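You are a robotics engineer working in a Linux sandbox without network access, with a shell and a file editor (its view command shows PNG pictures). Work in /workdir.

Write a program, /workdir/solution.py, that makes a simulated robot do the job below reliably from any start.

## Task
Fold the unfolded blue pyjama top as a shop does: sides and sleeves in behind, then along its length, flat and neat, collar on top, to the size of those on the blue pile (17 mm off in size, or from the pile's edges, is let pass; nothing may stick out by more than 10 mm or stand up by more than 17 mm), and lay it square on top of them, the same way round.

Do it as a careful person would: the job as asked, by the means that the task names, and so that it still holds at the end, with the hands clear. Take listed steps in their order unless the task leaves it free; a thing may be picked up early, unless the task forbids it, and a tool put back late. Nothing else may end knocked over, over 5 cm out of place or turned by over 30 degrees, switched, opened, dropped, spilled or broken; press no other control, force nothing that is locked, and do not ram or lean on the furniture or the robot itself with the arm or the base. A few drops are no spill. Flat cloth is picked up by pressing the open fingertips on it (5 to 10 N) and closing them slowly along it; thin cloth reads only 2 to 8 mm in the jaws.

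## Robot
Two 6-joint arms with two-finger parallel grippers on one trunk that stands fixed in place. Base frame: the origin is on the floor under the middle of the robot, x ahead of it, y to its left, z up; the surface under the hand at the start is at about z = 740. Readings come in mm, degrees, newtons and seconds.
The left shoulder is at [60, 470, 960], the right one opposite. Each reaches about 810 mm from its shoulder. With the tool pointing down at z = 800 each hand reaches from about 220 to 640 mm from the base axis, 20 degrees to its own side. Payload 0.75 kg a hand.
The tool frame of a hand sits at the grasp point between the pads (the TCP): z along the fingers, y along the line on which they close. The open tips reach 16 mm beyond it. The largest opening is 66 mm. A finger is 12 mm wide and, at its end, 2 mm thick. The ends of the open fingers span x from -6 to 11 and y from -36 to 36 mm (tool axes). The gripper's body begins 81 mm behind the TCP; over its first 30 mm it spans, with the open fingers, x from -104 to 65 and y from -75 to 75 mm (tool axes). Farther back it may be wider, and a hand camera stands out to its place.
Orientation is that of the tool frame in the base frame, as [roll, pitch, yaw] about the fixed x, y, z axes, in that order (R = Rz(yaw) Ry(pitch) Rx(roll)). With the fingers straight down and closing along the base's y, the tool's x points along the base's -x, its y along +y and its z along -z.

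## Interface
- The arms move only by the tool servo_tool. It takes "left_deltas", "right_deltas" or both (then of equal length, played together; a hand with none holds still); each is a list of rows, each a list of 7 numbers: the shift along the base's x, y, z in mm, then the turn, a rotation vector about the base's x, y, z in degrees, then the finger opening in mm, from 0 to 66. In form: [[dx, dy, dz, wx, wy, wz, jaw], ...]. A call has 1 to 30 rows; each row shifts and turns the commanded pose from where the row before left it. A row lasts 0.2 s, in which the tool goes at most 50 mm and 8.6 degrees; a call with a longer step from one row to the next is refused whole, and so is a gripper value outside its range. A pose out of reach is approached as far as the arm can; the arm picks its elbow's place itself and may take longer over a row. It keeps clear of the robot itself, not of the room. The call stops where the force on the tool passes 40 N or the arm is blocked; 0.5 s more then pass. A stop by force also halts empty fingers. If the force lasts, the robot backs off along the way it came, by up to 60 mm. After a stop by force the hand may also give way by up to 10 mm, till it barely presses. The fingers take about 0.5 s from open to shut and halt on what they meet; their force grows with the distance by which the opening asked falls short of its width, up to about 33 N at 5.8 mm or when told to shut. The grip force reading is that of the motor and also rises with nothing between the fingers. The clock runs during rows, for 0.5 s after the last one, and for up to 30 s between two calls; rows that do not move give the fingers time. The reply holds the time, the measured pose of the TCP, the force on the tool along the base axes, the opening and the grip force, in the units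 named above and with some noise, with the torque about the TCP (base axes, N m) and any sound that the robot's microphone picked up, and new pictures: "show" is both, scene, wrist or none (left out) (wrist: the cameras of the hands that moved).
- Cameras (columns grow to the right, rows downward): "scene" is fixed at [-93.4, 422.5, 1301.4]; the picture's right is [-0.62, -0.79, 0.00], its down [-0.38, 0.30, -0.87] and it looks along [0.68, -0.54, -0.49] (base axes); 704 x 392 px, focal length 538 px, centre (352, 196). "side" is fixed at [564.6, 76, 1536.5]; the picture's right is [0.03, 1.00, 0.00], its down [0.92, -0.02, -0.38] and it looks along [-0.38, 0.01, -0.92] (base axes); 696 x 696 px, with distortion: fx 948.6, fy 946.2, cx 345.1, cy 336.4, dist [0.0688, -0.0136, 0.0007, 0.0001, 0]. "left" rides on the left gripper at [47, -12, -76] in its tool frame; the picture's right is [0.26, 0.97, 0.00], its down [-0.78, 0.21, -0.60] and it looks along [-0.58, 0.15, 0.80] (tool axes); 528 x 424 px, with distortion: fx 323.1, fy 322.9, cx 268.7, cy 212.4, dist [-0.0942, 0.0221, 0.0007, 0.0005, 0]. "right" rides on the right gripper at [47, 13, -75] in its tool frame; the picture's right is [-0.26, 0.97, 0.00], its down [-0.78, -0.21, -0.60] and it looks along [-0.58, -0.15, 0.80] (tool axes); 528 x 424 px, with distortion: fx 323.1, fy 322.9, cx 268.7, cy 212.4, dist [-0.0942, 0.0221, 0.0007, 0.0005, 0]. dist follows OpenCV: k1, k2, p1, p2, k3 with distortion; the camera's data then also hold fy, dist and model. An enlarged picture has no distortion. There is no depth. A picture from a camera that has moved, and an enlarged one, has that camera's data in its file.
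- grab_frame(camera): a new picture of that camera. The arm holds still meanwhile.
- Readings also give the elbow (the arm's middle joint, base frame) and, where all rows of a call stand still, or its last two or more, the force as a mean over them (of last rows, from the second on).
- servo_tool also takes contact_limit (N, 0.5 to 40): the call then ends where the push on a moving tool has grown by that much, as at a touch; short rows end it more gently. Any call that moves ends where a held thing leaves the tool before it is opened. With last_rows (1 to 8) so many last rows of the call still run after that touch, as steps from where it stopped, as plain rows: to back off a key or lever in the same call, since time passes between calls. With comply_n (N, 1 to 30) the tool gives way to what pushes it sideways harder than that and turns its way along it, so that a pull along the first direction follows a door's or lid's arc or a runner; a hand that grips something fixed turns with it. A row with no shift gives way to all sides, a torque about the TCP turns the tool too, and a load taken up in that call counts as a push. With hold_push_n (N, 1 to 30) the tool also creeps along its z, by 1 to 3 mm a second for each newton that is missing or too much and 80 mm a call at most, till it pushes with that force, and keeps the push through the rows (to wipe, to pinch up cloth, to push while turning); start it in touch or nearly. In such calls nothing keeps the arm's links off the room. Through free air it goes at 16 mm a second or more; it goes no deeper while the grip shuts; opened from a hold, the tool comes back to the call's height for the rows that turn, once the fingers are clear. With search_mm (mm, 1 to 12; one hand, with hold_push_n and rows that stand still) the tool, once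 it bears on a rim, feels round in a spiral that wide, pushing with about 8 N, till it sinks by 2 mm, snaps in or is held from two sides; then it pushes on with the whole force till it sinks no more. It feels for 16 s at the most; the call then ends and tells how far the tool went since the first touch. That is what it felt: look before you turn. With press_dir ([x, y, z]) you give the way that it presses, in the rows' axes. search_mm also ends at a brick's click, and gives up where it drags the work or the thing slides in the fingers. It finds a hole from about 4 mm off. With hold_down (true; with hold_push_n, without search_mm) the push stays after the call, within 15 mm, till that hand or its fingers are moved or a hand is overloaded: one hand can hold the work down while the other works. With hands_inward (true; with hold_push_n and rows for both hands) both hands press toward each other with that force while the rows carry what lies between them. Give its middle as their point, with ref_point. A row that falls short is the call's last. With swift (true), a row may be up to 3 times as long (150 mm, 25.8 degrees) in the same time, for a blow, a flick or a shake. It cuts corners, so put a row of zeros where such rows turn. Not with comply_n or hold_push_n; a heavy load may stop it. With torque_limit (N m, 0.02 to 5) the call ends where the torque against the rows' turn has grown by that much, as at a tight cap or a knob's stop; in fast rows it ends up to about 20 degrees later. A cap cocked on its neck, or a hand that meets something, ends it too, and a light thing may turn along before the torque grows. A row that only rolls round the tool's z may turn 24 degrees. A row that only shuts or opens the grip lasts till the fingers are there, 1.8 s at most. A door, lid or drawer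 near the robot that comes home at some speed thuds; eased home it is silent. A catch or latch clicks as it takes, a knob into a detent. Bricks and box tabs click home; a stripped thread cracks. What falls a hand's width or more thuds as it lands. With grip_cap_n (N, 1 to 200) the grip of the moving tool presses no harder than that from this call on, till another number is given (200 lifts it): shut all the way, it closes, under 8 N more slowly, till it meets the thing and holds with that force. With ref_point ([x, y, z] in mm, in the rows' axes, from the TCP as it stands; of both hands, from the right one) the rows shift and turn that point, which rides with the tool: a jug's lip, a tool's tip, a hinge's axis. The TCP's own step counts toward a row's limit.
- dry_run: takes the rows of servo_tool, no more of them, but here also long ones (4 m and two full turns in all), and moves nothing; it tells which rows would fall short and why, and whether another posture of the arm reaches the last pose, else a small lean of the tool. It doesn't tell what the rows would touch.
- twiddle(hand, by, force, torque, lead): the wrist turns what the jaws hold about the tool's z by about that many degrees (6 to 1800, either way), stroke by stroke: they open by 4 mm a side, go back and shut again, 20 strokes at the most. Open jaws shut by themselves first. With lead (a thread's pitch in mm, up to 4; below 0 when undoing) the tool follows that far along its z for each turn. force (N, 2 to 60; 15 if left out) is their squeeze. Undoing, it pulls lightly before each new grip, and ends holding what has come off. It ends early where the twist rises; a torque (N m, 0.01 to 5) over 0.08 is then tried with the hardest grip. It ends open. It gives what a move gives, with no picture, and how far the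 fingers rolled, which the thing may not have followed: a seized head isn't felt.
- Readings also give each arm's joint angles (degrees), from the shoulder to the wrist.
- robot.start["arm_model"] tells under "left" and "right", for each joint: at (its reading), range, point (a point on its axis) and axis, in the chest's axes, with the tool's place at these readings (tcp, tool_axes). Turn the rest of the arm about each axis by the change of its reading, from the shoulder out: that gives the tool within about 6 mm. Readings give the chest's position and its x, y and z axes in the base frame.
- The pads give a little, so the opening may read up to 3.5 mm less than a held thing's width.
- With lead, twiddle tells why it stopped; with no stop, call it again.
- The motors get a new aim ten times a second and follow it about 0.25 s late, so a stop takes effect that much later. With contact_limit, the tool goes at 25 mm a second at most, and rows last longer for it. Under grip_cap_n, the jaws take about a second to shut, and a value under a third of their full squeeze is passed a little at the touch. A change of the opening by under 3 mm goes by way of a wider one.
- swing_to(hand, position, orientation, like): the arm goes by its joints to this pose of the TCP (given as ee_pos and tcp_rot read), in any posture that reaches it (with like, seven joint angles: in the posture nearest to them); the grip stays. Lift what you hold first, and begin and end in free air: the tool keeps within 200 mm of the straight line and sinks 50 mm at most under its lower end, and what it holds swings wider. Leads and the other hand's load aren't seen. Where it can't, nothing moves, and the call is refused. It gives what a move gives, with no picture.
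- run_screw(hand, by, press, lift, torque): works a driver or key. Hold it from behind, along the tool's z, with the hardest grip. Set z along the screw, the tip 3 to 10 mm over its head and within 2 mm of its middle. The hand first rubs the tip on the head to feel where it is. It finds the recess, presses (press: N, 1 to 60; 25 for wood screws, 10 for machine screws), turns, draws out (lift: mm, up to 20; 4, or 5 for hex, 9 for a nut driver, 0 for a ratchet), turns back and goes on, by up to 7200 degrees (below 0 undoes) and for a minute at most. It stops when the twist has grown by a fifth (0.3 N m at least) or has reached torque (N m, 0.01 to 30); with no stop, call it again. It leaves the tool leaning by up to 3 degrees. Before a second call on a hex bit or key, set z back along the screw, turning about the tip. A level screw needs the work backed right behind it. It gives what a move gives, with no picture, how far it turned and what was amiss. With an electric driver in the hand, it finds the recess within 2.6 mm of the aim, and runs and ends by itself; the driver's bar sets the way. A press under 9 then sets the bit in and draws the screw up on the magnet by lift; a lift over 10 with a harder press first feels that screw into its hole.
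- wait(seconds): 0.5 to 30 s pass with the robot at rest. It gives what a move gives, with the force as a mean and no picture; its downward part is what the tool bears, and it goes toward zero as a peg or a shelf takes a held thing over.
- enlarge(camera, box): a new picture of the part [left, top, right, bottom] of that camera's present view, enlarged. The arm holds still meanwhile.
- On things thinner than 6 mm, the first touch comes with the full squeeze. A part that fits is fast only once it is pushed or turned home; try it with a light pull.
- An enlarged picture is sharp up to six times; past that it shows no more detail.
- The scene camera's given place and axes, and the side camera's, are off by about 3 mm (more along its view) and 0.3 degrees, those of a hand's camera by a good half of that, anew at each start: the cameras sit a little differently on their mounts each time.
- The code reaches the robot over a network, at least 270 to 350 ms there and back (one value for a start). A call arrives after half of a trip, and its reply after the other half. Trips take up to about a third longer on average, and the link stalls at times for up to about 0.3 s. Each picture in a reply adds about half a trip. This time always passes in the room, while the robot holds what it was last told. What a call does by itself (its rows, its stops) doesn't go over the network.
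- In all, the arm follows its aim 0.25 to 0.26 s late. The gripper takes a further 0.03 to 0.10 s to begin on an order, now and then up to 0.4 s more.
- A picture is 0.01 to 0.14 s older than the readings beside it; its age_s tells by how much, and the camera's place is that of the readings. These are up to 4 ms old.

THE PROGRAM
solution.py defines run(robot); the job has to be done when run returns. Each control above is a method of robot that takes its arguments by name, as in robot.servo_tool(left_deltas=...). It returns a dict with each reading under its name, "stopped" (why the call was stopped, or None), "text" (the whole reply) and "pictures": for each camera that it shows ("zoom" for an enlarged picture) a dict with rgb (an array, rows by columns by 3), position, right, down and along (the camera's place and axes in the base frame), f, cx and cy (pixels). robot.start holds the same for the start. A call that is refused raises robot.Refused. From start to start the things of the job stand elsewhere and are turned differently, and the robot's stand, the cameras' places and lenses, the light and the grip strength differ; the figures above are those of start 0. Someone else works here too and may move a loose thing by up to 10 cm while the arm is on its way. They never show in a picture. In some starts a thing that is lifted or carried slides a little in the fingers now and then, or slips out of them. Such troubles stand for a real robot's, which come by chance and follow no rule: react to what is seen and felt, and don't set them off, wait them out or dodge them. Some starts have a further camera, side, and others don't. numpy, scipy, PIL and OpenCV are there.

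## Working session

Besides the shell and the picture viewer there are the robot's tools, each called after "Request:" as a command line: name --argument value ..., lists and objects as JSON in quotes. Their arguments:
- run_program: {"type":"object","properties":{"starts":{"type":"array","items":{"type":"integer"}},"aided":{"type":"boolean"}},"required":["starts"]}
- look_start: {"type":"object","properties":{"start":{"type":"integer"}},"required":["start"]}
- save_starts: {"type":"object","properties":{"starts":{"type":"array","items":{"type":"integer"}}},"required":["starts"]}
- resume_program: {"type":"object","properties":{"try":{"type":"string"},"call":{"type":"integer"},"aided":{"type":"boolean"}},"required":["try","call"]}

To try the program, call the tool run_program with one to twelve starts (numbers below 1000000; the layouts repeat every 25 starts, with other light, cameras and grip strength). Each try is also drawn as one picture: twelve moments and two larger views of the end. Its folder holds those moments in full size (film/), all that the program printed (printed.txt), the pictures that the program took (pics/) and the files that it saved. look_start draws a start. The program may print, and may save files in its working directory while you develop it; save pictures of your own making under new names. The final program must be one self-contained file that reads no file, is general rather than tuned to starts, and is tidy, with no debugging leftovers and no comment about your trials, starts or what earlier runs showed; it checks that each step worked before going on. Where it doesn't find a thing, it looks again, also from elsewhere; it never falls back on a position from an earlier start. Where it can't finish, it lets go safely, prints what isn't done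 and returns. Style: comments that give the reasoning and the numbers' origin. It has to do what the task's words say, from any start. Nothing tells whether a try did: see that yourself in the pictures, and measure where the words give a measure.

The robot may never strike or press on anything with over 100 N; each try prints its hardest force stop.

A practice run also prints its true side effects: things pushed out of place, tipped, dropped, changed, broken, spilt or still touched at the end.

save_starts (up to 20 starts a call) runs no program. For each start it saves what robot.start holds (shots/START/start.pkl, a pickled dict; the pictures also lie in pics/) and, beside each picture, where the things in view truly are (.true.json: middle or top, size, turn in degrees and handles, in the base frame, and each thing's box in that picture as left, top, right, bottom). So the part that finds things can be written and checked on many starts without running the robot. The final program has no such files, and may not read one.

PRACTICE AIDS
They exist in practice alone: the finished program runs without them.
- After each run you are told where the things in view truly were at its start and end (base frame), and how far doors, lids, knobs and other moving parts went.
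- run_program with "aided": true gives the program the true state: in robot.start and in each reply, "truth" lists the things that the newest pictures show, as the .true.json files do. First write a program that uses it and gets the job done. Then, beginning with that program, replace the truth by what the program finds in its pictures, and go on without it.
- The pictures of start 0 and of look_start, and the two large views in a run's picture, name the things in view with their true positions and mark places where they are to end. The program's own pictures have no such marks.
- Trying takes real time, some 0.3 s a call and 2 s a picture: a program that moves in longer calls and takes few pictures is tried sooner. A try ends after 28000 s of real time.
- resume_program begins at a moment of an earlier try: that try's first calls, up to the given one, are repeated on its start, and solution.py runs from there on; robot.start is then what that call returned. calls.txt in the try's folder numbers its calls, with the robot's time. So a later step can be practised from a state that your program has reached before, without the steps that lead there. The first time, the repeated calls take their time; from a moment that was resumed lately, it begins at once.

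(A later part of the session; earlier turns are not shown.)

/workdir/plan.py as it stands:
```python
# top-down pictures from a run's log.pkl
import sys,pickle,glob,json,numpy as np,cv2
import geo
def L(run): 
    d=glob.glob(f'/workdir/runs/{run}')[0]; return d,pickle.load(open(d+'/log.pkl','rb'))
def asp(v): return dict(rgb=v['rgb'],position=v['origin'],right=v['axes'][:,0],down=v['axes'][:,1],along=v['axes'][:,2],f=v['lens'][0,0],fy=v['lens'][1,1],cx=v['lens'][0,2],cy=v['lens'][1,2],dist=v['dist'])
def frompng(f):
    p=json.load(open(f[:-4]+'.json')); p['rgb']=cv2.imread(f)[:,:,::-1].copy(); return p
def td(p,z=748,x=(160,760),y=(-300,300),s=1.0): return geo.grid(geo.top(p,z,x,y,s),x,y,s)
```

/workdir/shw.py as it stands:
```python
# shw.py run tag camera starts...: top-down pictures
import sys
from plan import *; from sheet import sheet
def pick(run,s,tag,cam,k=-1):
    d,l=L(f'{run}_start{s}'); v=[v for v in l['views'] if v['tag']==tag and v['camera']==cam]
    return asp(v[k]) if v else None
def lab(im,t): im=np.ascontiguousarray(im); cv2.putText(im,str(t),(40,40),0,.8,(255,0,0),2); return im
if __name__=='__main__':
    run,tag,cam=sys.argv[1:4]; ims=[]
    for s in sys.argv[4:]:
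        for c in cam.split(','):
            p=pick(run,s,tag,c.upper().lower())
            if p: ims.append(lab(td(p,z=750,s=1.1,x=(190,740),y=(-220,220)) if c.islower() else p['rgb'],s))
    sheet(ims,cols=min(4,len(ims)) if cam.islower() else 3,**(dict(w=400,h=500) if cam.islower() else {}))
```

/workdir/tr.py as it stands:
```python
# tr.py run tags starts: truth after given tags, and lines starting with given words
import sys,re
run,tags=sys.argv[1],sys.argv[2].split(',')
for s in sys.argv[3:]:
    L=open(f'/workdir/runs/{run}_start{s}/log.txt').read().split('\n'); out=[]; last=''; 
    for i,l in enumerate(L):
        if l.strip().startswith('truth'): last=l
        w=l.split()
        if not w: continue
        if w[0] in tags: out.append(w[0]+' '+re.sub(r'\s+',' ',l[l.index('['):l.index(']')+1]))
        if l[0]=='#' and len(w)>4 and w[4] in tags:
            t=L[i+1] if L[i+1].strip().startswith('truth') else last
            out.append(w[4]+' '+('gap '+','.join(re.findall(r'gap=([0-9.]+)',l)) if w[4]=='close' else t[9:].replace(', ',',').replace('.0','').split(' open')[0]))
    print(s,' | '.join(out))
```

Request:
run_program --starts '[107,118,124,101,110,114,100,120,102,123]' --aided true

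```text
start 107: the program ran to its end; ended at 105 s after 46 calls; force stops 0; side effects: none; picture: runs/011_start107/film.png
truly, at the start (base frame, mm): unfolded blue pyjama top middle [420.0, -24.0, 742.0], its own corners (two of the hem, then the upper outer ends) [[613.0, 186.0, 742.0], [681.0, -140.0, 742.0], [359.0, -295.0, 743.0], [256.0, 200.0, 743.0]], the middle of its top edge [221.0, -65.0, 742.0], 100% lying open; folded blue pyjama top middle [326.0, 400.0, 771.0], turned -75.0 degrees; folded blue pyjama top middle [325.0, 409.0, 750.0], turned -78.0 degrees
truly, at the end (base frame, mm): unfolded blue pyjama top middle [305.0, 392.0, 797.0], its own corners (two of the hem, then the upper outer ends) [[405.0, 411.0, 783.0], [455.0, 376.0, 761.0], [272.0, 447.0, 806.0], [321.0, 365.0, 795.0]], the middle of its top edge [369.0, 413.0, 809.0], 25% lying open; folded blue pyjama top middle [326.0, 400.0, 771.0], turned -75.0 degrees; folded blue pyjama top middle [325.0, 409.0, 750.0], turned -78.0 degrees; parcel leaflet middle [591.0, 470.0, 873.0], turned 90.0 degrees
truly, parts that move: small brown box back top flap turns from 90 (shut) to 0 (open) degrees: 0 at the start, 0 to 0 on the way, 0 at the end; small brown box right top flap turns from 90 (shut) to 0 (open) degrees: -0 at the start, -0 to -0 on the way, -0 at the end; small brown box front top flap turns from 90 (shut) to 0 (open) degrees: 0 at the start, 0 to 0 on the way, 0 at the end; small brown box left top flap turns from 90 (shut) to 0 (open) degrees: 0 at the start, 0 to 0 on the way, 0 at the end; small brown box left wall turns from 90 (shut) to 0 (open) degrees: 2 at the start, 2 to 2 on the way, 2 at the end; small brown box back wall turns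 from 90 (shut) to 0 (open) degrees: 178 at the start, 178 to 178 on the way, 178 at the end

start 118: the program ran to its end; ended at 108 s after 46 calls; force stops 0; side effects: none; picture: runs/011_start118/film.png
truly, at the start (base frame, mm): unfolded blue pyjama top middle [432.0, -21.0, 742.0], its own corners (two of the hem, then the upper outer ends) [[661.0, 148.0, 742.0], [665.0, -185.0, 742.0], [322.0, -274.0, 742.0], [314.0, 230.0, 743.0]], the middle of its top edge [229.0, -24.0, 742.0], 100% lying open; folded blue pyjama top middle [344.0, 369.0, 771.0], turned -88.0 degrees; folded blue pyjama top middle [343.0, 373.0, 750.0], turned -90.0 degrees
truly, at the end (base frame, mm): unfolded blue pyjama top middle [332.0, 369.0, 796.0], its own corners (two of the hem, then the upper outer ends) [[427.0, 415.0, 783.0], [463.0, 296.0, 775.0], [338.0, 419.0, 802.0], [304.0, 342.0, 786.0]], the middle of its top edge [410.0, 369.0, 802.0], 27% lying open; folded blue pyjama top middle [344.0, 369.0, 771.0], turned -88.0 degrees; folded blue pyjama top middle [343.0, 373.0, 750.0], turned -90.0 degrees; parcel leaflet middle [591.0, 470.0, 873.0], turned 90.0 degrees
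truly, parts that move: small brown box back top flap turns from 90 (shut) to 0 (open) degrees: 0 at the start, 0 to 0 on the way, 0 at the end; small brown box right top flap turns from 90 (shut) to 0 (open) degrees: -0 at the start, -0 to -0 on the way, -0 at the end; small brown box front top flap turns from 90 (shut) to 0 (open) degrees: 0 at the start, 0 to 0 on the way, 0 at the end; small brown box left top flap turns from 90 (shut) to 0 (open) degrees: 0 at the start, 0 to 0 on the way, 0 at the end; small brown box back wall turns from 90 (shut) to 0 (open) degrees: 178 at the start, 178 to 178 on the way, 178 at the end; small brown box left wall turns from 90 (shut) to 0 (open) degrees: 2 at the start, 2 to 2 on the way, 2 at the end

start 124: the program ran to its end; ended at 29 s after 12 calls; force stops 0; side effects: pyjama top is still touched; picture: runs/011_start124/film.png
truly, at the start (base frame, mm): unfolded blue pyjama top middle [410.0, -38.0, 742.0], its own corners (two of the hem, then the upper outer ends) [[586.0, 187.0, 742.0], [679.0, -132.0, 742.0], [371.0, -312.0, 743.0], [229.0, 172.0, 743.0]], the middle of its top edge [215.0, -95.0, 742.0], 100% lying open; folded blue pyjama top middle [336.0, 388.0, 771.0], turned -93.0 degrees; folded blue pyjama top middle [335.0, 388.0, 750.0], turned -96.0 degrees; parcel leaflet middle [591.0, 470.0, 873.0], turned 90.0 degrees
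truly, at the end (base frame, mm): unfolded blue pyjama top middle [453.0, -15.0, 743.0], its own corners (two of the hem, then the upper outer ends) [[655.0, 167.0, 742.0], [689.0, -163.0, 742.0], [353.0, -262.0, 740.0], [343.0, 224.0, 740.0]], the middle of its top edge [261.0, -22.0, 742.0], 99% lying open; folded blue pyjama top middle [336.0, 388.0, 771.0], turned -93.0 degrees; folded blue pyjama top middle [335.0, 388.0, 750.0], turned -96.0 degrees; parcel leaflet middle [591.0, 470.0, 873.0], turned 90.0 degrees
truly, parts that move: small brown box back top flap turns from 90 (shut) to 0 (open) degrees: 0 at the start, 0 to 0 on the way, 0 at the end; small brown box right top flap turns from 90 (shut) to 0 (open) degrees: -0 at the start, -0 to -0 on the way, -0 at the end; small brown box front top flap turns from 90 (shut) to 0 (open) degrees: 0 at the start, 0 to 0 on the way, 0 at the end; small brown box left top flap turns from 90 (shut) to 0 (open) degrees: 0 at the start, 0 to 0 on the way, 0 at the end; small brown box left wall turns from 90 (shut) to 0 (open) degrees: 2 at the start, 2 to 2 on the way, 2 at the end; small brown box back wall turns from 90 (shut) to 0 (open) degrees: 178 at the start, 178 to 178 on the way, 178 at the end
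  return _methods._mean(a, axis=axis, dtype=dtype,
  ret = ret.dtype.type(ret / rcount)
)
         ~~~~^^^^^
  File "solution.py", line 648, in main
    take_sleeves(rig,pose,v)
    ~~~~~~~~~~~~^^^^^^^^^^^^
  File "solution.py", line 554, in take_sleeves
    if len(held)<2: raise Trouble('pinch failed')
                    ^^^^^^^^^^^^^^^^^^^^^^^^^^^^^
<run_path>.Trouble: pinch failed

start 101: the program ran to its end; ended at 104 s after 46 calls; force stops 0; side effects: none; picture: runs/011_start101/film.png
truly, at the start (base frame, mm): unfolded blue pyjama top middle [436.0, -69.0, 742.0], its own corners (two of the hem, then the upper outer ends) [[628.0, 142.0, 742.0], [697.0, -184.0, 742.0], [376.0, -339.0, 743.0], [273.0, 154.0, 742.0]], the middle of its top edge [238.0, -110.0, 742.0], 100% lying open; folded blue pyjama top middle [328.0, 397.0, 771.0], turned -67.0 degrees; folded blue pyjama top middle [325.0, 400.0, 750.0], turned -70.0 degrees; parcel leaflet middle [591.0, 420.0, 873.0], turned 90.0 degrees
truly, at the end (base frame, mm): unfolded blue pyjama top middle [334.0, 339.0, 785.0], its own corners (two of the hem, then the upper outer ends) [[362.0, 448.0, 783.0], [472.0, 388.0, 752.0], [289.0, 261.0, 777.0], [355.0, 295.0, 793.0]], the middle of its top edge [368.0, 260.0, 745.0], 30% lying open; folded blue pyjama top middle [321.0, 413.0, 771.0], turned -70.0 degrees; folded blue pyjama top middle [322.0, 406.0, 750.0], turned -71.0 degrees; parcel leaflet middle [591.0, 420.0, 873.0], turned 90.0 degrees
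truly, parts that move: small brown box back top flap turns from 90 (shut) to 0 (open) degrees: 0 at the start, 0 to 0 on the way, 0 at the end; small brown box right top flap turns from 90 (shut) to 0 (open) degrees: -0 at the start, -0 to -0 on the way, -0 at the end; small brown box left top flap turns from 90 (shut) to 0 (open) degrees: 0 at the start, 0 to 0 on the way, 0 at the end; small brown box front top flap turns from 90 (shut) to 0 (open) degrees: 0 at the start, 0 to 0 on the way, 0 at the end

start 110: the program ran to its end; ended at 108 s after 46 calls; force stops 0; side effects: none; picture: runs/011_start110/film.png
truly, at the start (base frame, mm): unfolded blue pyjama top middle [407.0, -57.0, 742.0], its own corners (two of the hem, then the upper outer ends) [[639.0, 109.0, 742.0], [638.0, -224.0, 742.0], [291.0, -309.0, 743.0], [293.0, 195.0, 743.0]], the middle of its top edge [204.0, -57.0, 742.0], 100% lying open; folded blue pyjama top middle [343.0, 382.0, 771.0], turned -89.0 degrees; folded blue pyjama top middle [342.0, 385.0, 750.0], turned -92.0 degrees; parcel leaflet middle [591.0, 470.0, 873.0], turned 90.0 degrees
truly, at the end (base frame, mm): unfolded blue pyjama top middle [327.0, 370.0, 797.0], its own corners (two of the hem, then the upper outer ends) [[409.0, 359.0, 793.0], [444.0, 315.0, 755.0], [313.0, 419.0, 808.0], [291.0, 339.0, 789.0]], the middle of its top edge [388.0, 391.0, 813.0], 23% lying open; folded blue pyjama top middle [343.0, 382.0, 771.0], turned -89.0 degrees; folded blue pyjama top middle [342.0, 385.0, 750.0], turned -92.0 degrees; parcel leaflet middle [591.0, 470.0, 873.0], turned 90.0 degrees
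truly, parts that move: small brown box back top flap turns from 90 (shut) to 0 (open) degrees: 0 at the start, 0 to 0 on the way, 0 at the end; small brown box right top flap turns from 90 (shut) to 0 (open) degrees: -0 at the start, -0 to -0 on the way, -0 at the end; small brown box front top flap turns from 90 (shut) to 0 (open) degrees: 0 at the start, 0 to 0 on the way, 0 at the end; small brown box left top flap turns from 90 (shut) to 0 (open) degrees: 0 at the start, 0 to 0 on the way, 0 at the end; small brown box back wall turns from 90 (shut) to 0 (open) degrees: 178 at the start, 178 to 178 on the way, 178 at the end; small brown box left wall turns from 90 (shut) to 0 (open) degrees: 2 at the start, 2 to 2 on the way, 2 at the end

start 114: the program ran to its end; ended at 101 s after 46 calls; force stops 0; side effects: none; picture: runs/011_start114/film.png
truly, at the start (base frame, mm): unfolded blue pyjama top middle [474.0, -83.0, 742.0], its own corners (two of the hem, then the upper outer ends) [[715.0, 70.0, 742.0], [695.0, -262.0, 742.0], [345.0, -328.0, 743.0], [374.0, 176.0, 743.0]], the middle of its top edge [271.0, -71.0, 742.0], 100% lying open; folded blue pyjama top middle [348.0, 359.0, 771.0], turned -86.0 degrees; folded blue pyjama top middle [349.0, 364.0, 750.0], turned -88.0 degrees
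truly, at the end (base frame, mm): unfolded blue pyjama top middle [369.0, 371.0, 797.0], its own corners (two of the hem, then the upper outer ends) [[422.0, 443.0, 786.0], [505.0, 337.0, 752.0], [375.0, 403.0, 798.0], [396.0, 347.0, 786.0]], the middle of its top edge [441.0, 401.0, 808.0], 26% lying open; folded blue pyjama top middle [348.0, 359.0, 771.0], turned -86.0 degrees; folded blue pyjama top middle [349.0, 364.0, 750.0], turned -88.0 degrees; parcel leaflet middle [641.0, 420.0, 873.0], turned 90.0 degrees
truly, parts that move: small brown box back top flap turns from 90 (shut) to 0 (open) degrees: 0 at the start, 0 to 0 on the way, 0 at the end; small brown box right top flap turns from 90 (shut) to 0 (open) degrees: -0 at the start, -0 to -0 on the way, -0 at the end; small brown box front top flap turns from 90 (shut) to 0 (open) degrees: 0 at the start, 0 to 0 on the way, 0 at the end; small brown box left top flap turns from 90 (shut) to 0 (open) degrees: 0 at the start, 0 to 0 on the way, 0 at the end; small brown box back wall turns from 90 (shut) to 0 (open) degrees: 178 at the start, 178 to 178 on the way, 178 at the end; small brown box left wall turns from 90 (shut) to 0 (open) degrees: 2 at the start, 2 to 2 on the way, 2 at the end

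start 100: the program ran to its end; ended at 63 s after 26 calls; force stops 0; side effects: pyjama top is still touched; picture: runs/011_start100/film.png
truly, at the start (base frame, mm): unfolded blue pyjama top middle [436.0, 49.0, 742.0], its own corners (two of the hem, then the upper outer ends) [[648.0, 240.0, 742.0], [684.0, -91.0, 742.0], [349.0, -214.0, 743.0], [295.0, 288.0, 743.0]], the middle of its top edge [234.0, 27.0, 742.0], 100% lying open; folded blue pyjama top middle [361.0, 475.0, 771.0], turned -84.0 degrees; folded blue pyjama top middle [361.0, 482.0, 750.0], turned -87.0 degrees
truly, at the end (base frame, mm): unfolded blue pyjama top middle [456.0, 1.0, 747.0], its own corners (two of the hem, then the upper outer ends) [[679.0, 91.0, 747.0], [677.0, -83.0, 748.0], [336.0, 23.0, 762.0], [339.0, -47.0, 754.0]], the middle of its top edge [267.0, 0.0, 742.0], 52% lying open; folded blue pyjama top middle [361.0, 475.0, 771.0], turned -84.0 degrees; folded blue pyjama top middle [361.0, 482.0, 750.0], turned -87.0 degrees
truly, parts that move: small brown box left top flap turns from 90 (shut) to 0 (open) degrees: 0 at the start, 0 to 0 on the way, 0 at the end; small brown box front top flap turns from 90 (shut) to 0 (open) degrees: 0 at the start, 0 to 0 on the way, 0 at the end; small brown box back top flap turns from 90 (shut) to 0 (open) degrees: 0 at the start, 0 to 0 on the way, 0 at the end; small brown box right top flap turns from 90 (shut) to 0 (open) degrees: -0 at the start, -0 to -0 on the way, -0 at the end; small brown box back wall turns from 90 (shut) to 0 (open) degrees: 178 at the start, 178 to 178 on the way, 178 at the end

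    try: main(spy)
         ~~~~^^^^^
  File "solution.py", line 651, in main
    hem=half(rig,strip,v)
  File "solution.py", line 583, in half
    if len(held)<len(arms): raise Trouble('pinch 2 failed')
                            ^^^^^^^^^^^^^^^^^^^^^^^^^^^^^^^
<run_path>.Trouble: pinch 2 failed

start 120: the program ran to its end; ended at 106 s after 46 calls; force stops 0; side effects: none; picture: runs/011_start120/film.png
truly, at the start (base frame, mm): unfolded blue pyjama top middle [415.0, -1.0, 742.0], its own corners (two of the hem, then the upper outer ends) [[628.0, 189.0, 742.0], [663.0, -142.0, 742.0], [327.0, -264.0, 743.0], [274.0, 238.0, 743.0]], the middle of its top edge [213.0, -22.0, 742.0], 100% lying open; folded blue pyjama top middle [326.0, 378.0, 771.0], turned -93.0 degrees; folded blue pyjama top middle [325.0, 378.0, 750.0], turned -96.0 degrees; parcel leaflet middle [591.0, 470.0, 873.0], turned 90.0 degrees
truly, at the end (base frame, mm): unfolded blue pyjama top middle [307.0, 371.0, 795.0], its own corners (two of the hem, then the upper outer ends) [[433.0, 425.0, 789.0], [432.0, 286.0, 781.0], [320.0, 398.0, 798.0], [297.0, 360.0, 786.0]], the middle of its top edge [391.0, 371.0, 787.0], 30% lying open; folded blue pyjama top middle [327.0, 382.0, 771.0], turned -94.0 degrees; folded blue pyjama top middle [325.0, 379.0, 750.0], turned -96.0 degrees; parcel leaflet middle [591.0, 470.0, 873.0], turned 90.0 degrees
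truly, parts that move: small brown box back top flap turns from 90 (shut) to 0 (open) degrees: 0 at the start, 0 to 0 on the way, 0 at the end; small brown box right top flap turns from 90 (shut) to 0 (open) degrees: -0 at the start, -0 to -0 on the way, -0 at the end; small brown box front top flap turns from 90 (shut) to 0 (open) degrees: 0 at the start, 0 to 0 on the way, 0 at the end; small brown box left top flap turns from 90 (shut) to 0 (open) degrees: 0 at the start, 0 to 0 on the way, 0 at the end; small brown box left wall turns from 90 (shut) to 0 (open) degrees: 2 at the start, 2 to 2 on the way, 2 at the end; small brown box back wall turns from 90 (shut) to 0 (open) degrees: 178 at the start, 178 to 178 on the way, 178 at the end

start 102: the program ran to its end; ended at 101 s after 46 calls; force stops 0; side effects: none; picture: runs/011_start102/film.png
truly, at the start (base frame, mm): unfolded blue pyjama top middle [437.0, -27.0, 742.0], its own corners (two of the hem, then the upper outer ends) [[647.0, 166.0, 742.0], [687.0, -164.0, 742.0], [354.0, -291.0, 743.0], [292.0, 210.0, 743.0]], the middle of its top edge [236.0, -52.0, 742.0], 100% lying open; folded blue pyjama top middle [332.0, 406.0, 771.0], turned -115.0 degrees; folded blue pyjama top middle [330.0, 415.0, 750.0], turned -118.0 degrees; parcel leaflet middle [591.0, 470.0, 873.0], turned 90.0 degrees
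truly, at the end (base frame, mm): unfolded blue pyjama top middle [325.0, 400.0, 794.0], its own corners (two of the hem, then the upper outer ends) [[432.0, 404.0, 784.0], [419.0, 288.0, 769.0], [347.0, 446.0, 805.0], [317.0, 401.0, 786.0]], the middle of its top edge [409.0, 376.0, 796.0], 28% lying open; folded blue pyjama top middle [332.0, 408.0, 771.0], turned -115.0 degrees; folded blue pyjama top middle [330.0, 415.0, 750.0], turned -118.0 degrees; parcel leaflet middle [591.0, 470.0, 873.0], turned 90.0 degrees
truly, parts that move: small brown box back top flap turns from 90 (shut) to 0 (open) degrees: 0 at the start, 0 to 0 on the way, 0 at the end; small brown box right top flap turns from 90 (shut) to 0 (open) degrees: -0 at the start, -0 to -0 on the way, -0 at the end; small brown box front top flap turns from 90 (shut) to 0 (open) degrees: 0 at the start, 0 to 0 on the way, 0 at the end; small brown box left top flap turns from 90 (shut) to 0 (open) degrees: 0 at the start, 0 to 0 on the way, 0 at the end; small brown box left wall turns from 90 (shut) to 0 (open) degrees: 2 at the start, 2 to 2 on the way, 2 at the end; small brown box back wall turns from 90 (shut) to 0 (open) degrees: 178 at the start, 178 to 178 on the way, 178 at the end

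start 123: the program ran to its end; ended at 102 s after 46 calls; force stops 0; side effects: none; picture: runs/011_start123/film.png
truly, at the start (base frame, mm): unfolded blue pyjama top middle [445.0, -57.0, 742.0], its own corners (two of the hem, then the upper outer ends) [[656.0, 135.0, 742.0], [694.0, -196.0, 742.0], [359.0, -321.0, 743.0], [302.0, 181.0, 743.0]], the middle of its top edge [243.0, -80.0, 742.0], 100% lying open; folded blue pyjama top middle [355.0, 349.0, 771.0], turned -87.0 degrees; folded blue pyjama top middle [354.0, 354.0, 750.0], turned -90.0 degrees
truly, at the end (base frame, mm): unfolded blue pyjama top middle [360.0, 351.0, 796.0], its own corners (two of the hem, then the upper outer ends) [[460.0, 419.0, 777.0], [487.0, 300.0, 758.0], [367.0, 385.0, 793.0], [354.0, 322.0, 787.0]], the middle of its top edge [442.0, 366.0, 805.0], 28% lying open; folded blue pyjama top middle [355.0, 349.0, 771.0], turned -87.0 degrees; folded blue pyjama top middle [354.0, 354.0, 750.0], turned -90.0 degrees; parcel leaflet middle [641.0, 420.0, 873.0], turned 90.0 degrees
truly, parts that move: small brown box left top flap turns from 90 (shut) to 0 (open) degrees: 0 at the start, 0 to 0 on the way, 0 at the end; small brown box front top flap turns from 90 (shut) to 0 (open) degrees: 0 at the start, 0 to 0 on the way, 0 at the end; small brown box back top flap turns from 90 (shut) to 0 (open) degrees: 0 at the start, 0 to 0 on the way, 0 at the end; small brown box right top flap turns from 90 (shut) to 0 (open) degrees: -0 at the start, -0 to -0 on the way, -0 at the end; small brown box left wall turns from 90 (shut) to 0 (open) degrees: 2 at the start, 2 to 2 on the way, 2 at the end; small brown box back wall turns from 90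 (shut) to 0 (open) degrees: 178 at the start, 178 to 178 on the way, 178 at the end
```

```bash
cd /workdir; python3 tr.py 011 strip,close,raise,flip,up2,packet 107 118 124 101 110 114 100 120 102 123; rm -f pics/a.png; python3 shw.py 011 survey2 side 107 118 101 110 114 120 102 123
```

```text
107 close gap 1.7,2.5 | strip [692.5 -0.2 2.2 100. 91.3 93.2 93.7 84.7 89.6] | close gap 4.2,2.5 | raise [[560,72,747],[568,-85,747],[246,40,804],[250,-65,814]] neck [183,-24,855] top 870 | flip [[560,72,747],[569,-85,746],[382,47,755],[409,-47,747]] neck [448,-19,790] top 808 | up2 [[560,72,747],[569,-85,746],[383,47,756],[410,-47,748]] neck [464,-22,764] top 790 | packet [428.9 -10.6 3.1 211.5 188.3] | close gap 8.0
118 close gap 2.7,2.7 | strip [691.2 -29.4 -0.1 92.4 86. 92.7 90.1 90.9 94.3] | close gap 3.8,3.4 | raise [[571,46,747],[573,-113,747],[249,21,802],[254,-81,813]] neck [184,-31,851] top 866 | flip [[587,45,747],[587,-115,747],[449,22,755],[410,-62,748]] neck [516,-32,785] top 799 | up2 [[589,46,747],[591,-114,747],[450,22,758],[413,-64,747]] neck [533,-30,746] top 777 | packet [476.5 -30.4 0.8 228.8 190.8] | close gap 6.8
124 close gap 2.1,0.0
101 close gap 2.8,1.2 | strip [694.5 1.3 3.3 98.1 92.5 88.8 98.3 92.2 85.9] | close gap 1.2,3.6 | raise [[571,45,747],[586,-107,747],[232,-12,769],[267,-88,819]] neck [187,-68,809] top 874 | flip [[556,51,747],[590,-99,747],[405,-5,771],[391,-58,745]] neck [441,-89,763] top 811 | up2 [[556,52,747],[593,-96,747],[405,-5,771],[393,-59,745]] neck [446,-89,763] top 811 | packet [455. -46.8 14.9 246. 191.6] | close gap 5.6
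110 close gap 2.7,2.4 | strip [689.8 -21.3 0.1 103.7 93.4 92.4 90.1 91.4 96. ] | close gap 3.4,3.2 | raise [[569,66,748],[568,-106,748],[237,17,803],[251,-72,807]] neck [177,-25,848] top 867 | flip [[575,67,747],[574,-107,748],[389,21,754],[353,-59,748]] neck [434,-29,792] top 810 | up2 [[577,67,747],[576,-106,748],[388,20,756],[355,-61,748]] neck [466,-20,746] top 780 | packet [428.1 -22.2 1.4 211.2 192. ] | close gap 7.8
114 close gap 2.5,2.2 | strip [709.3 -44.7 1.2 90.7 83.5 87.9 91.3 91.8 94.2] | close gap 4.7,3.4 | raise [[590,22,748],[593,-135,747],[262,-39,809],[277,-108,819]] neck [205,-57,849] top 873 | flip [[608,20,748],[605,-138,747],[480,-15,762],[483,-86,744]] neck [533,-63,798] top 829 | up2 [[615,20,747],[611,-138,747],[499,-13,764],[494,-89,745]] neck [554,-64,752] top 788 | packet [497.1 -57.7 -2. 228. 184.2] | close gap 39.4
100 close gap 2.3,2.6 | strip [692.1 4.7 0.2 104.9 94. 88.7 90. 90.5 91.3] | close gap 0.0,2.8
120 close gap 2.5,1.1 | strip [692. -14.4 0.8 101. 90.9 89.6 93.7 93.2 93.6] | close gap 3.4,3.9 | raise [[563,55,747],[557,-111,747],[234,7,813],[255,-73,816]] neck [184,-17,862] top 875 | flip [[576,54,747],[567,-112,747],[458,-1,758],[430,-38,745]] neck [484,-28,795] top 807 | up2 [[582,51,747],[572,-112,747],[464,-2,757],[436,-38,745]] neck [502,-34,780] top 798 | packet [466.1 -25.8 -2.5 225.1 191.4] | close gap 6.7
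102 close gap 2.7,2.1 | strip [695. -8.1 2.4 99.7 94.1 93.4 99.2 91.9 93.2] | close gap 4.2,3.3 | raise [[560,61,747],[567,-96,747],[243,22,802],[251,-75,811]] neck [183,-30,857] top 870 | flip [[568,60,747],[573,-98,746],[442,36,754],[431,-18,744]] neck [501,-22,791] top 808 | up2 [[571,60,747],[576,-98,746],[444,37,755],[434,-18,744]] neck [520,-5,746] top 785 | packet [467.7 -14.1 1. 224.9 194.7] | close gap 7.5
123 close gap 2.7,2.7 | strip [691.7 -47.4 1.7 107. 94.2 94. 89.1 90.6 92.4] | close gap 3.5,2.7 | raise [[566,33,747],[569,-135,747],[245,-20,807],[248,-103,809]] neck [177,-62,850] top 871 | flip [[579,31,747],[576,-138,747],[452,-6,756],[414,-78,757]] neck [507,-52,786] top 800 | up2 [[586,30,747],[583,-139,747],[459,-7,756],[420,-78,757]] neck [542,-57,746] top 780 | packet [470.2 -49.1 -0.6 226.3 194.1] | close gap 8.1
```

View /workdir/pics/a.png

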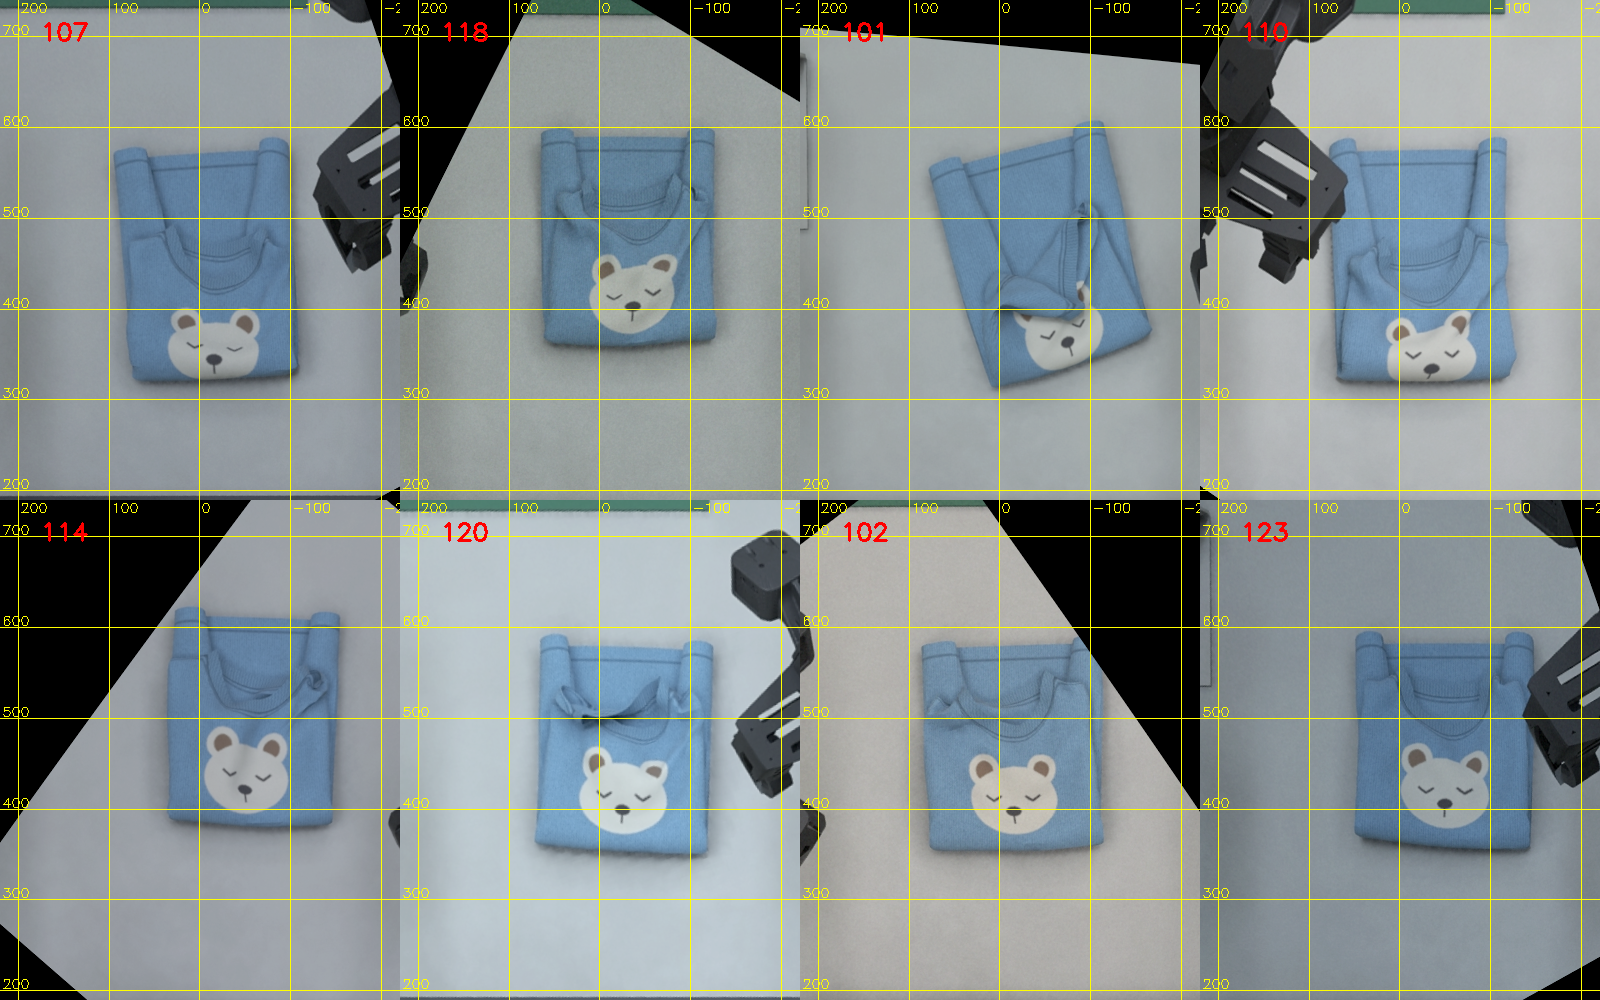

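```bash
cd /workdir; grep -h "^hem" runs/011_start*/log.txt; grep -v truth runs/011_start107/log.txt | cut -c1-230 | sed -n '1,80p'; echo; grep -v truth runs/011_start124/log.txt | cut -c1-230 | sed -n '4,22p'
```

```text
hem [555.2 -27.7   5.2] [570.7  -5.9   3.3] [7.5 0.9 0.2] 87 [ 0 56  0  0  0  0  0  0  0  0  0  0 31]
hem [575.1  -8.8   3.6] [571.1 -13.3   2.4] [1.2 0.5 0.2] 67 [ 0 24  0  0  0  0  0  0  0  0  0  0 27  0 16]
hem [513.1  -9.9   1.9] [568.6  -5.    2.2] [6.7 0.6 0.3] 102 [ 0 68  0  0  0  0  0  0  0  0  0  0 34]
hem [509.6 -24.3   0.1] [565.8 -21.5   0.1] [9.2 0.4 0.2] 114 [ 0 32  0  0  0  0  0  0  0  0  0  0 82]
hem [593.4 -57.9  -0.2] [585.3 -47.3   1.2] [1.1 0.4 0.2] 84 [ 0 41  0  0  0  0  0  0  0  0  0  0 24  0 19]
hem [576.3 -31.7   0.6] [567.2 -29.1  -0.1] [0.9 0.8 0.3] 42 [ 5 11  0  0  0  0  0  0  0  0  0  0 26]
hem [567.6 -33.8  -4.2] [568.  -16.2   0.8] [1.2 0.7 0.4] 65 [ 1 31  0  0  0  0  0  0  0  0  0  0 15  1 17]
hem [570.9 -53.7   0.5] [567.7 -51.    1.7] [0.9 0.4 0.2] 105 [ 0 38  0  0  0  0  0  0  0  0  0  0 61  5  1]
#1 2.0s rt6 calibrate  | l [ 272.   118.2 1149.2] e=[ 2.  -1.8 -0.8] F=[ 0.6 -0.5  0.6] gap=65.9 | r [ 272.9 -157.  1152.5] e=[2.9 3.  2.5] F=[-0.2 -1.1 -2.9] gap=65.9
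#2 5.0s rt13 calibrate  | l [325.3 136.4 858.8] e=[-4.7  6.4 -1.2] F=[ 0.5 -0.8  1.8] gap=65.9 | r [ 324.2 -194.9  859.6] e=[-5.8 -4.9 -0.4] F=[-0.4  0.8  1.5] gap=65.9
#3 7.4s rt21 calibrate  | l [428.3 131.6 896. ] e=[-1.7  1.6 -4. ] F=[-4.4  4.  -0.6] gap=65.9 | r [ 427.8 -191.1  895.7] e=[-2.2 -1.1 -4.3] F=[-5.  -2.9 -0.4] gap=65.9
top [651.9  23.6  11.7  -0.    0.1] [0.9 1.3 0.1 0.2 0.2] 2024 0.6487287257386927 table 740.6876262186071 [ 0.6  0.3 -0.3 -1.6 -1.3  0.1] [ 1.4  0.7 -0.9 -3.5 -0.6  1. ]
#4 10.0s rt28 slide reach | l [456.2 112.3 749.9] e=[-3.8  0.9 -2.8] F=[ 0.8 -0.3  0.9] gap=0.0 | r [ 505.2 -134.9  746.6] e=[-5.7 -1.6 -6.1] F=[-0.6 -1.6  1.7] gap=0.0
#5 13.0s rt101 slide slide | l [512.2 123.7 741.9] e=[ 52.1  12.3 -10.8] F=[-5.9  3.3  5.8] gap=0.0 | r [ 513.7 -128.5  739.9] e=[  2.8   4.9 -12.8] F=[-6.6 -4.4  5.3] gap=0.0
#6 14.1s rt130 slide off | l [511.4 125.2 759.3] e=[ -0.8   1.5 -17.6] F=[ 5.5 -4.  -1.3] gap=0.0 | r [ 509.8 -129.   762.2] e=[ -3.9  -0.5 -12.7] F=[ 5.8  4.  -1.1] gap=0.0
#7 16.7s rt139 survey survey0 | l [ 333.2  187.7 1033. ] e=[ 3.2 -2.3 13. ] F=[ 3.8 -2.5  1. ] gap=65.9 | r [ 331.9 -186.9 1034.7] e=[ 1.9  3.1 14.7] F=[3.1 2.6 0.7] gap=65.9
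squared [690.3   4.2   2.5  -0.    0.1] [0.2 0.2 0.  0.  0. ] 884 0.8471169872996097
#9 20.5s rt149 take_sleeves hover | l [339.  246.6 793. ] e=[-3.6  2.7  7.3] F=[0.3 1.  0.9] gap=41.0 | r [ 360.3 -267.3  793.4] e=[-4.3 -2.7  7.7] F=[0.1 0.5 1.3] gap=41.0
  refit [ 1.5 -1.7  0. ] 65
  refit [ 1.6 -0.7  0. ] 72
#10 22.6s rt153 pinch down | l [343.4 244.3 753.7] e=[-0.6  1.1  4. ] F=[-2.9  1.1  1.1] gap=41.0 | r [ 364.5 -266.6  754.7] e=[-1.8 -0.3  5.1] F=[-1.  -0.3  1.8] gap=41.0
#11 25.0s rt198 pinch press | l [345.7 241.3 741.4] e=[ 1.7 -1.9 -8.3] F=[-3.8  2.4 11.4] gap=40.9 | r [ 366.6 -265.9  741.1] e=[ 0.3  0.3 -8.6] F=[-3.6 -2.2 12.4] gap=40.9
#12 27.0s rt251 pinch close | l [347.4 222.4 741.4] e=[  1.7 -18.9  -0. ] F=[-1.2  3.3  7.1] gap=1.7 | r [ 367.  -248.2  741.4] e=[ 0.4 17.7  0.4] F=[-2.3 -3.8  7.8] gap=2.5
#13 30.9s rt334 fold_sides over | r [356.6  10.5 786. ] e=[-1.  -2.4 -8.4] F=[-4.3 -6.6 -0.3] gap=2.5
#14 32.9s rt389 fold_sides over2 | r [329.7  34.9 759.2] e=[-1.8 -3.8  0.6] F=[0.7 0.4 0.7] gap=2.5
#15 34.3s rt421 fold_sides open | r [330.1  47.2 757.1] e=[-0.8 -3.5 -1.6] F=[-3.5 -7.6  1.1] gap=30.6
#16 37.2s rt484 fold_sides up | r [ 338.5 -212.9  915.5] e=[ 8.5  7.1 15.5] F=[ 2.2  2.5 -0.7] gap=65.9
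#17 40.4s rt555 fold_sides over | l [354.9 -30.1 787.6] e=[-4.6  3.1 -6.7] F=[-3.2  5.2  1.2] gap=1.7
#18 42.5s rt591 fold_sides over2 | l [332.6 -59.8 759.5] e=[-3.2  1.4  0.8] F=[0.4 0.  1.2] gap=1.7
#19 43.9s rt613 fold_sides open | l [332.4 -69.5 756.1] e=[-3.9  3.7 -2.6] F=[-3.2  7.5  0.3] gap=29.8
#20 46.9s rt635 fold_sides up | l [341.5 209.2 920.6] e=[ 11.5 -10.8  20.6] F=[ 2.1 -1.3 -0.5] gap=65.7
#21 48.5s rt639 survey survey1 | l [ 338.6  182.  1031.9] e=[ 8.6 -8.  11.9] F=[-0.1  1.2 -2.7] gap=65.7 | r [ 337.7 -183.1 1031.2] e=[ 7.7  6.9 11.2] F=[-0.4 -1.4 -2.5] gap=65.9
strip [692.5  -0.2   2.2 100.   91.3  93.2  93.7  84.7  89.6] [0.3 2.1 0.3 2.2 1.2 0.7 2.2 1.2 0.7] 778 1.6350764348762343
#23 54.3s rt648 half hover2 | l [260.7  73.8 799. ] e=[-5.   6.7  4.6] F=[0.6 0.9 1.5] gap=40.9 | r [ 265.8 -105.9  799.7] e=[-4.8 -9.3  5.3] F=[1.4 0.4 1.2] gap=41.0
#24 56.3s rt650 pinch down | l [266.3  70.6 764.3] e=[0.6 3.5 4. ] F=[-0.6  0.1  1. ] gap=40.9 | r [ 272.6 -103.   764.1] e=[ 2.  -6.4  3.8] F=[0.2 0.7 1.2] gap=41.0
#25 59.2s rt683 pinch press | l [266.7  71.4 745.8] e=[  1.    4.3 -14.5] F=[-4.1  8.6 13.1] gap=41.2 | r [ 269.  -103.   743.8] e=[ -1.6  -6.4 -16.5] F=[-4.3 -8.4 13.9] gap=41.2
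#26 61.2s rt722 pinch close | l [285.2  61.1 744.5] e=[ 18.5 -10.4  -1.3] F=[-2.6  3.4 10.5] gap=4.2 | r [288.5 -91.4 742.7] e=[19.4 11.6 -1.1] F=[-2.8 -2.7  8. ] gap=2.5
#27 63.8s rt793 half raise | l [210.   60.6 857.5] e=[-5.7  0.9 -3.2] F=[ 0.7 -2.9 -1.3] gap=4.0 | r [215.5 -93.2 863.7] e=[-6.1 -0.2  3. ] F=[ 1.9  3.4 -1.1] gap=2.5
hem [513.1  -9.9   1.9] [568.6  -5.    2.2] [6.7 0.6 0.3] 102 [ 0 68  0  0  0  0  0  0  0  0  0  0 34]
#29 67.0s rt899 half flip | l [440.5  68.3 782.1] e=[-3.2  2.2 -3.6] F=[-2.3  2.5  0.8] gap=4.0 | r [442.1 -89.4 776.1] e=[-6.7 -2.7 -9.6] F=[-4.3 -3.1  0.9] gap=2.5
#30 69.0s rt996 half lay | l [447.3  66.6 765.9] e=[-0.4  0.4 -2.8] F=[-3.8  2.8  1.2] gap=4.0 | r [452.6 -86.6 764.8] e=[-0.2 -0.1 -3.9] F=[-2.7 -2.4  2.1] gap=2.5
#31 70.9s rt1056 half open2 | l [459.2  67.6 764.4] e=[-0.5  1.  -4.3] F=[-3.6  3.4  0.5] gap=39.9 | r [463.8 -86.3 764.8] e=[-1.  -0.1 -3.9] F=[-4.2 -3.3  1.1] gap=40.5
#32 72.7s rt1083 half up2 | l [468.7  64.3 819.1] e=[ 1.  -2.6 -9.6] F=[ 0.2 -0.3 -2.9] gap=39.9 | r [473.  -83.8 817.6] e=[  0.2   2.1 -11.1] F=[-0.4 -0.1 -2.4] gap=40.5
#33 77.7s rt1098 survey survey2 | l [ 333.4  181.1 1029.5] e=[ 3.4 -8.9  9.5] F=[ 3.  -2.6  0.5] gap=65.9 | r [ 333.8 -178.  1029.6] e=[ 3.8 12.   9.6] F=[2.8 3.4 1.8] gap=65.9
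packet [428.9 -10.6   3.1 211.5 188.3] [ 7.2  0.4  0.1 14.4  0.3] 407
#35 81.4s rt1105 carry hover3 | l [424.2  80.6 805.2] e=[-5.2  6.5  0.2] F=[ 0.7 -0.4  1.7] gap=51.9 | r [ 279.7 -295.7 1010.5] e=[-0.3  4.3 10.5] F=[ 2.2  2.1 -0.1] gap=65.9
#36 83.4s rt1109 pinch down | l [427.8  77.  763.3] e=[-1.6  2.9  0.2] F=[-0.2  0.3  1.4] gap=51.9
#37 86.1s rt1145 pinch press | l [426.3  77.4 749.4] e=[ -3.2   3.3 -13.7] F=[-6.6  9.  12.7] gap=52.6
#38 87.9s rt1206 pinch close | l [435.2  50.2 745.6] e=[  8.9 -27.2  -3.8] F=[-4.1  5.1 11.3] gap=8.0
#39 89.7s rt1265 carry hang | l [428.8  52.1 841.1] e=[-1.7 -1.6 -9.6] F=[ 0.2 -0.9 -1.9] gap=4.9
#40 92.5s rt1344 carry bring | l [351.8 332.7 909.8] e=[ 2.8 -0.9 19.1] F=[ 2.7 -1.1 -0.6] gap=5.1
#41 95.4s rt1422 carry lay3 | l [302.9 476.1 818.3] e=[-8.8  3.2 11.6] F=[ 0.8 -0.9  1.9] gap=5.1
#42 97.4s rt1469 carry open3 | l [300.2 495.2 818.5] e=[-6.2  3.  11.8] F=[-1.6 -1.2  0.3] gap=49.6
#43 99.0s rt1473 carry up3 | l [308.9 504.8 883.7] e=[5.5 1.  7. ] F=[ 1.1 -0.3 -2.6] gap=49.6
#44 101.5s rt1479 pile_views pile1 | l [ 345.3  363.  1114.2] e=[ 23.8 -15.1  -5.8] F=[-2.9  0.2 -1.6] gap=65.5
#45 103.7s rt1484 pile_views pile1 | l [273.2 378.7 934.6] e=[-7.1  1.3  4.6] F=[ 3.6 -0.8  0.3] gap=65.5

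top [630.2  30.3  16.8   0.    0. ] [0.9 1.3 0.1 0.2 0.2] 1790 0.6474253683405042 table 741.2730186732132 [-0.7 -0.2  0.   2.2  1.5 -4.7] [ 0.2  0.3 -0.1 -0.2  0.2  3.8]
#4 10.1s rt25 slide reach | l [427.7 101.5 750.6] e=[-3.7  0.5 -2.7] F=[ 1.8 -0.1  0.9] gap=0.0 | r [ 500.1 -143.1  751.6] e=[-3.4 -4.7 -1.6] F=[ 0.8 -0.4  1.4] gap=0.0
#5 13.6s rt115 slide slide | l [512.6 111.5 744.4] e=[81.2 10.6 -8.9] F=[-6.1  3.6  6.1] gap=0.0 | r [ 513.2 -139.4  739.2] e=[  9.8  -1.  -14. ] F=[-6.2 -4.8  5. ] gap=0.0
#6 14.6s rt149 slide off | l [510.  112.8 766.4] e=[ -2.7   1.3 -13.1] F=[ 5.6 -4.5 -1. ] gap=0.0 | r [ 512.6 -140.3  761.8] e=[ -0.7  -0.8 -12.5] F=[ 5.9  4.5 -2.5] gap=0.0
#7 17.3s rt165 survey survey0 | l [ 332.1  186.9 1029.5] e=[ 2.1 -3.1  9.5] F=[ 3.8 -2.2  0.6] gap=65.5 | r [ 333.6 -190.6 1033. ] e=[ 3.6 -0.6 13. ] F=[3.3 3.1 0.1] gap=65.9
squared [688.6  -8.9   1.8   0.    0. ] [0.2 0.4 0.1 0.  0. ] 476 1.3321360077987743
#9 21.1s rt175 take_sleeves hover | l [344.8 237.5 790.8] e=[1.1 2.6 4.5] F=[ 1.1 -1.1  0.1] gap=40.7 | r [ 356.9 -276.4  793.9] e=[-2.9 -2.5  7.6] F=[1.5 1.3 1.1] gap=41.0
  refit [ 0.5 -0.4  0. ] 58
  refit [-1.1  0.3  0. ] 65
#10 23.1s rt179 pinch down | l [342.2 236.8 752.2] e=[-2.1  1.4  1.9] F=[ 0.5 -0.4  0.5] gap=40.7 | r [ 356.8 -275.4  753. ] e=[-2.  -0.9  2.7] F=[1.1 1.  2.1] gap=41.0
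#11 25.5s rt225 pinch press | l [343.7 235.6 743.2] e=[-0.6  0.1 -7.1] F=[-2.2  1.6  9.8] gap=40.3 | r [ 357.5 -274.9  740.1] e=[ -1.2  -0.4 -10.2] F=[-2.5 -1.4 13.4] gap=40.7
#12 28.0s rt278 pinch close | l [344.3 217.5 743.6] e=[  0.6 -18.    0.4] F=[-2.6  4.   7.2] gap=2.1 | r [ 356.2 -257.1  740.4] e=[-1.4 17.9  0.3] F=[-2.5 -3.9  8. ] gap=0.0
Traceback (most recent call last):
  File "solution.py", line 704, in run
    try: main(spy)
         ~~~~^^^^^
  File "solution.py", line 648, in main
    take_sleeves(rig,pose,v)
    ~~~~~~~~~~~~^^^^^^^^^^^^
```

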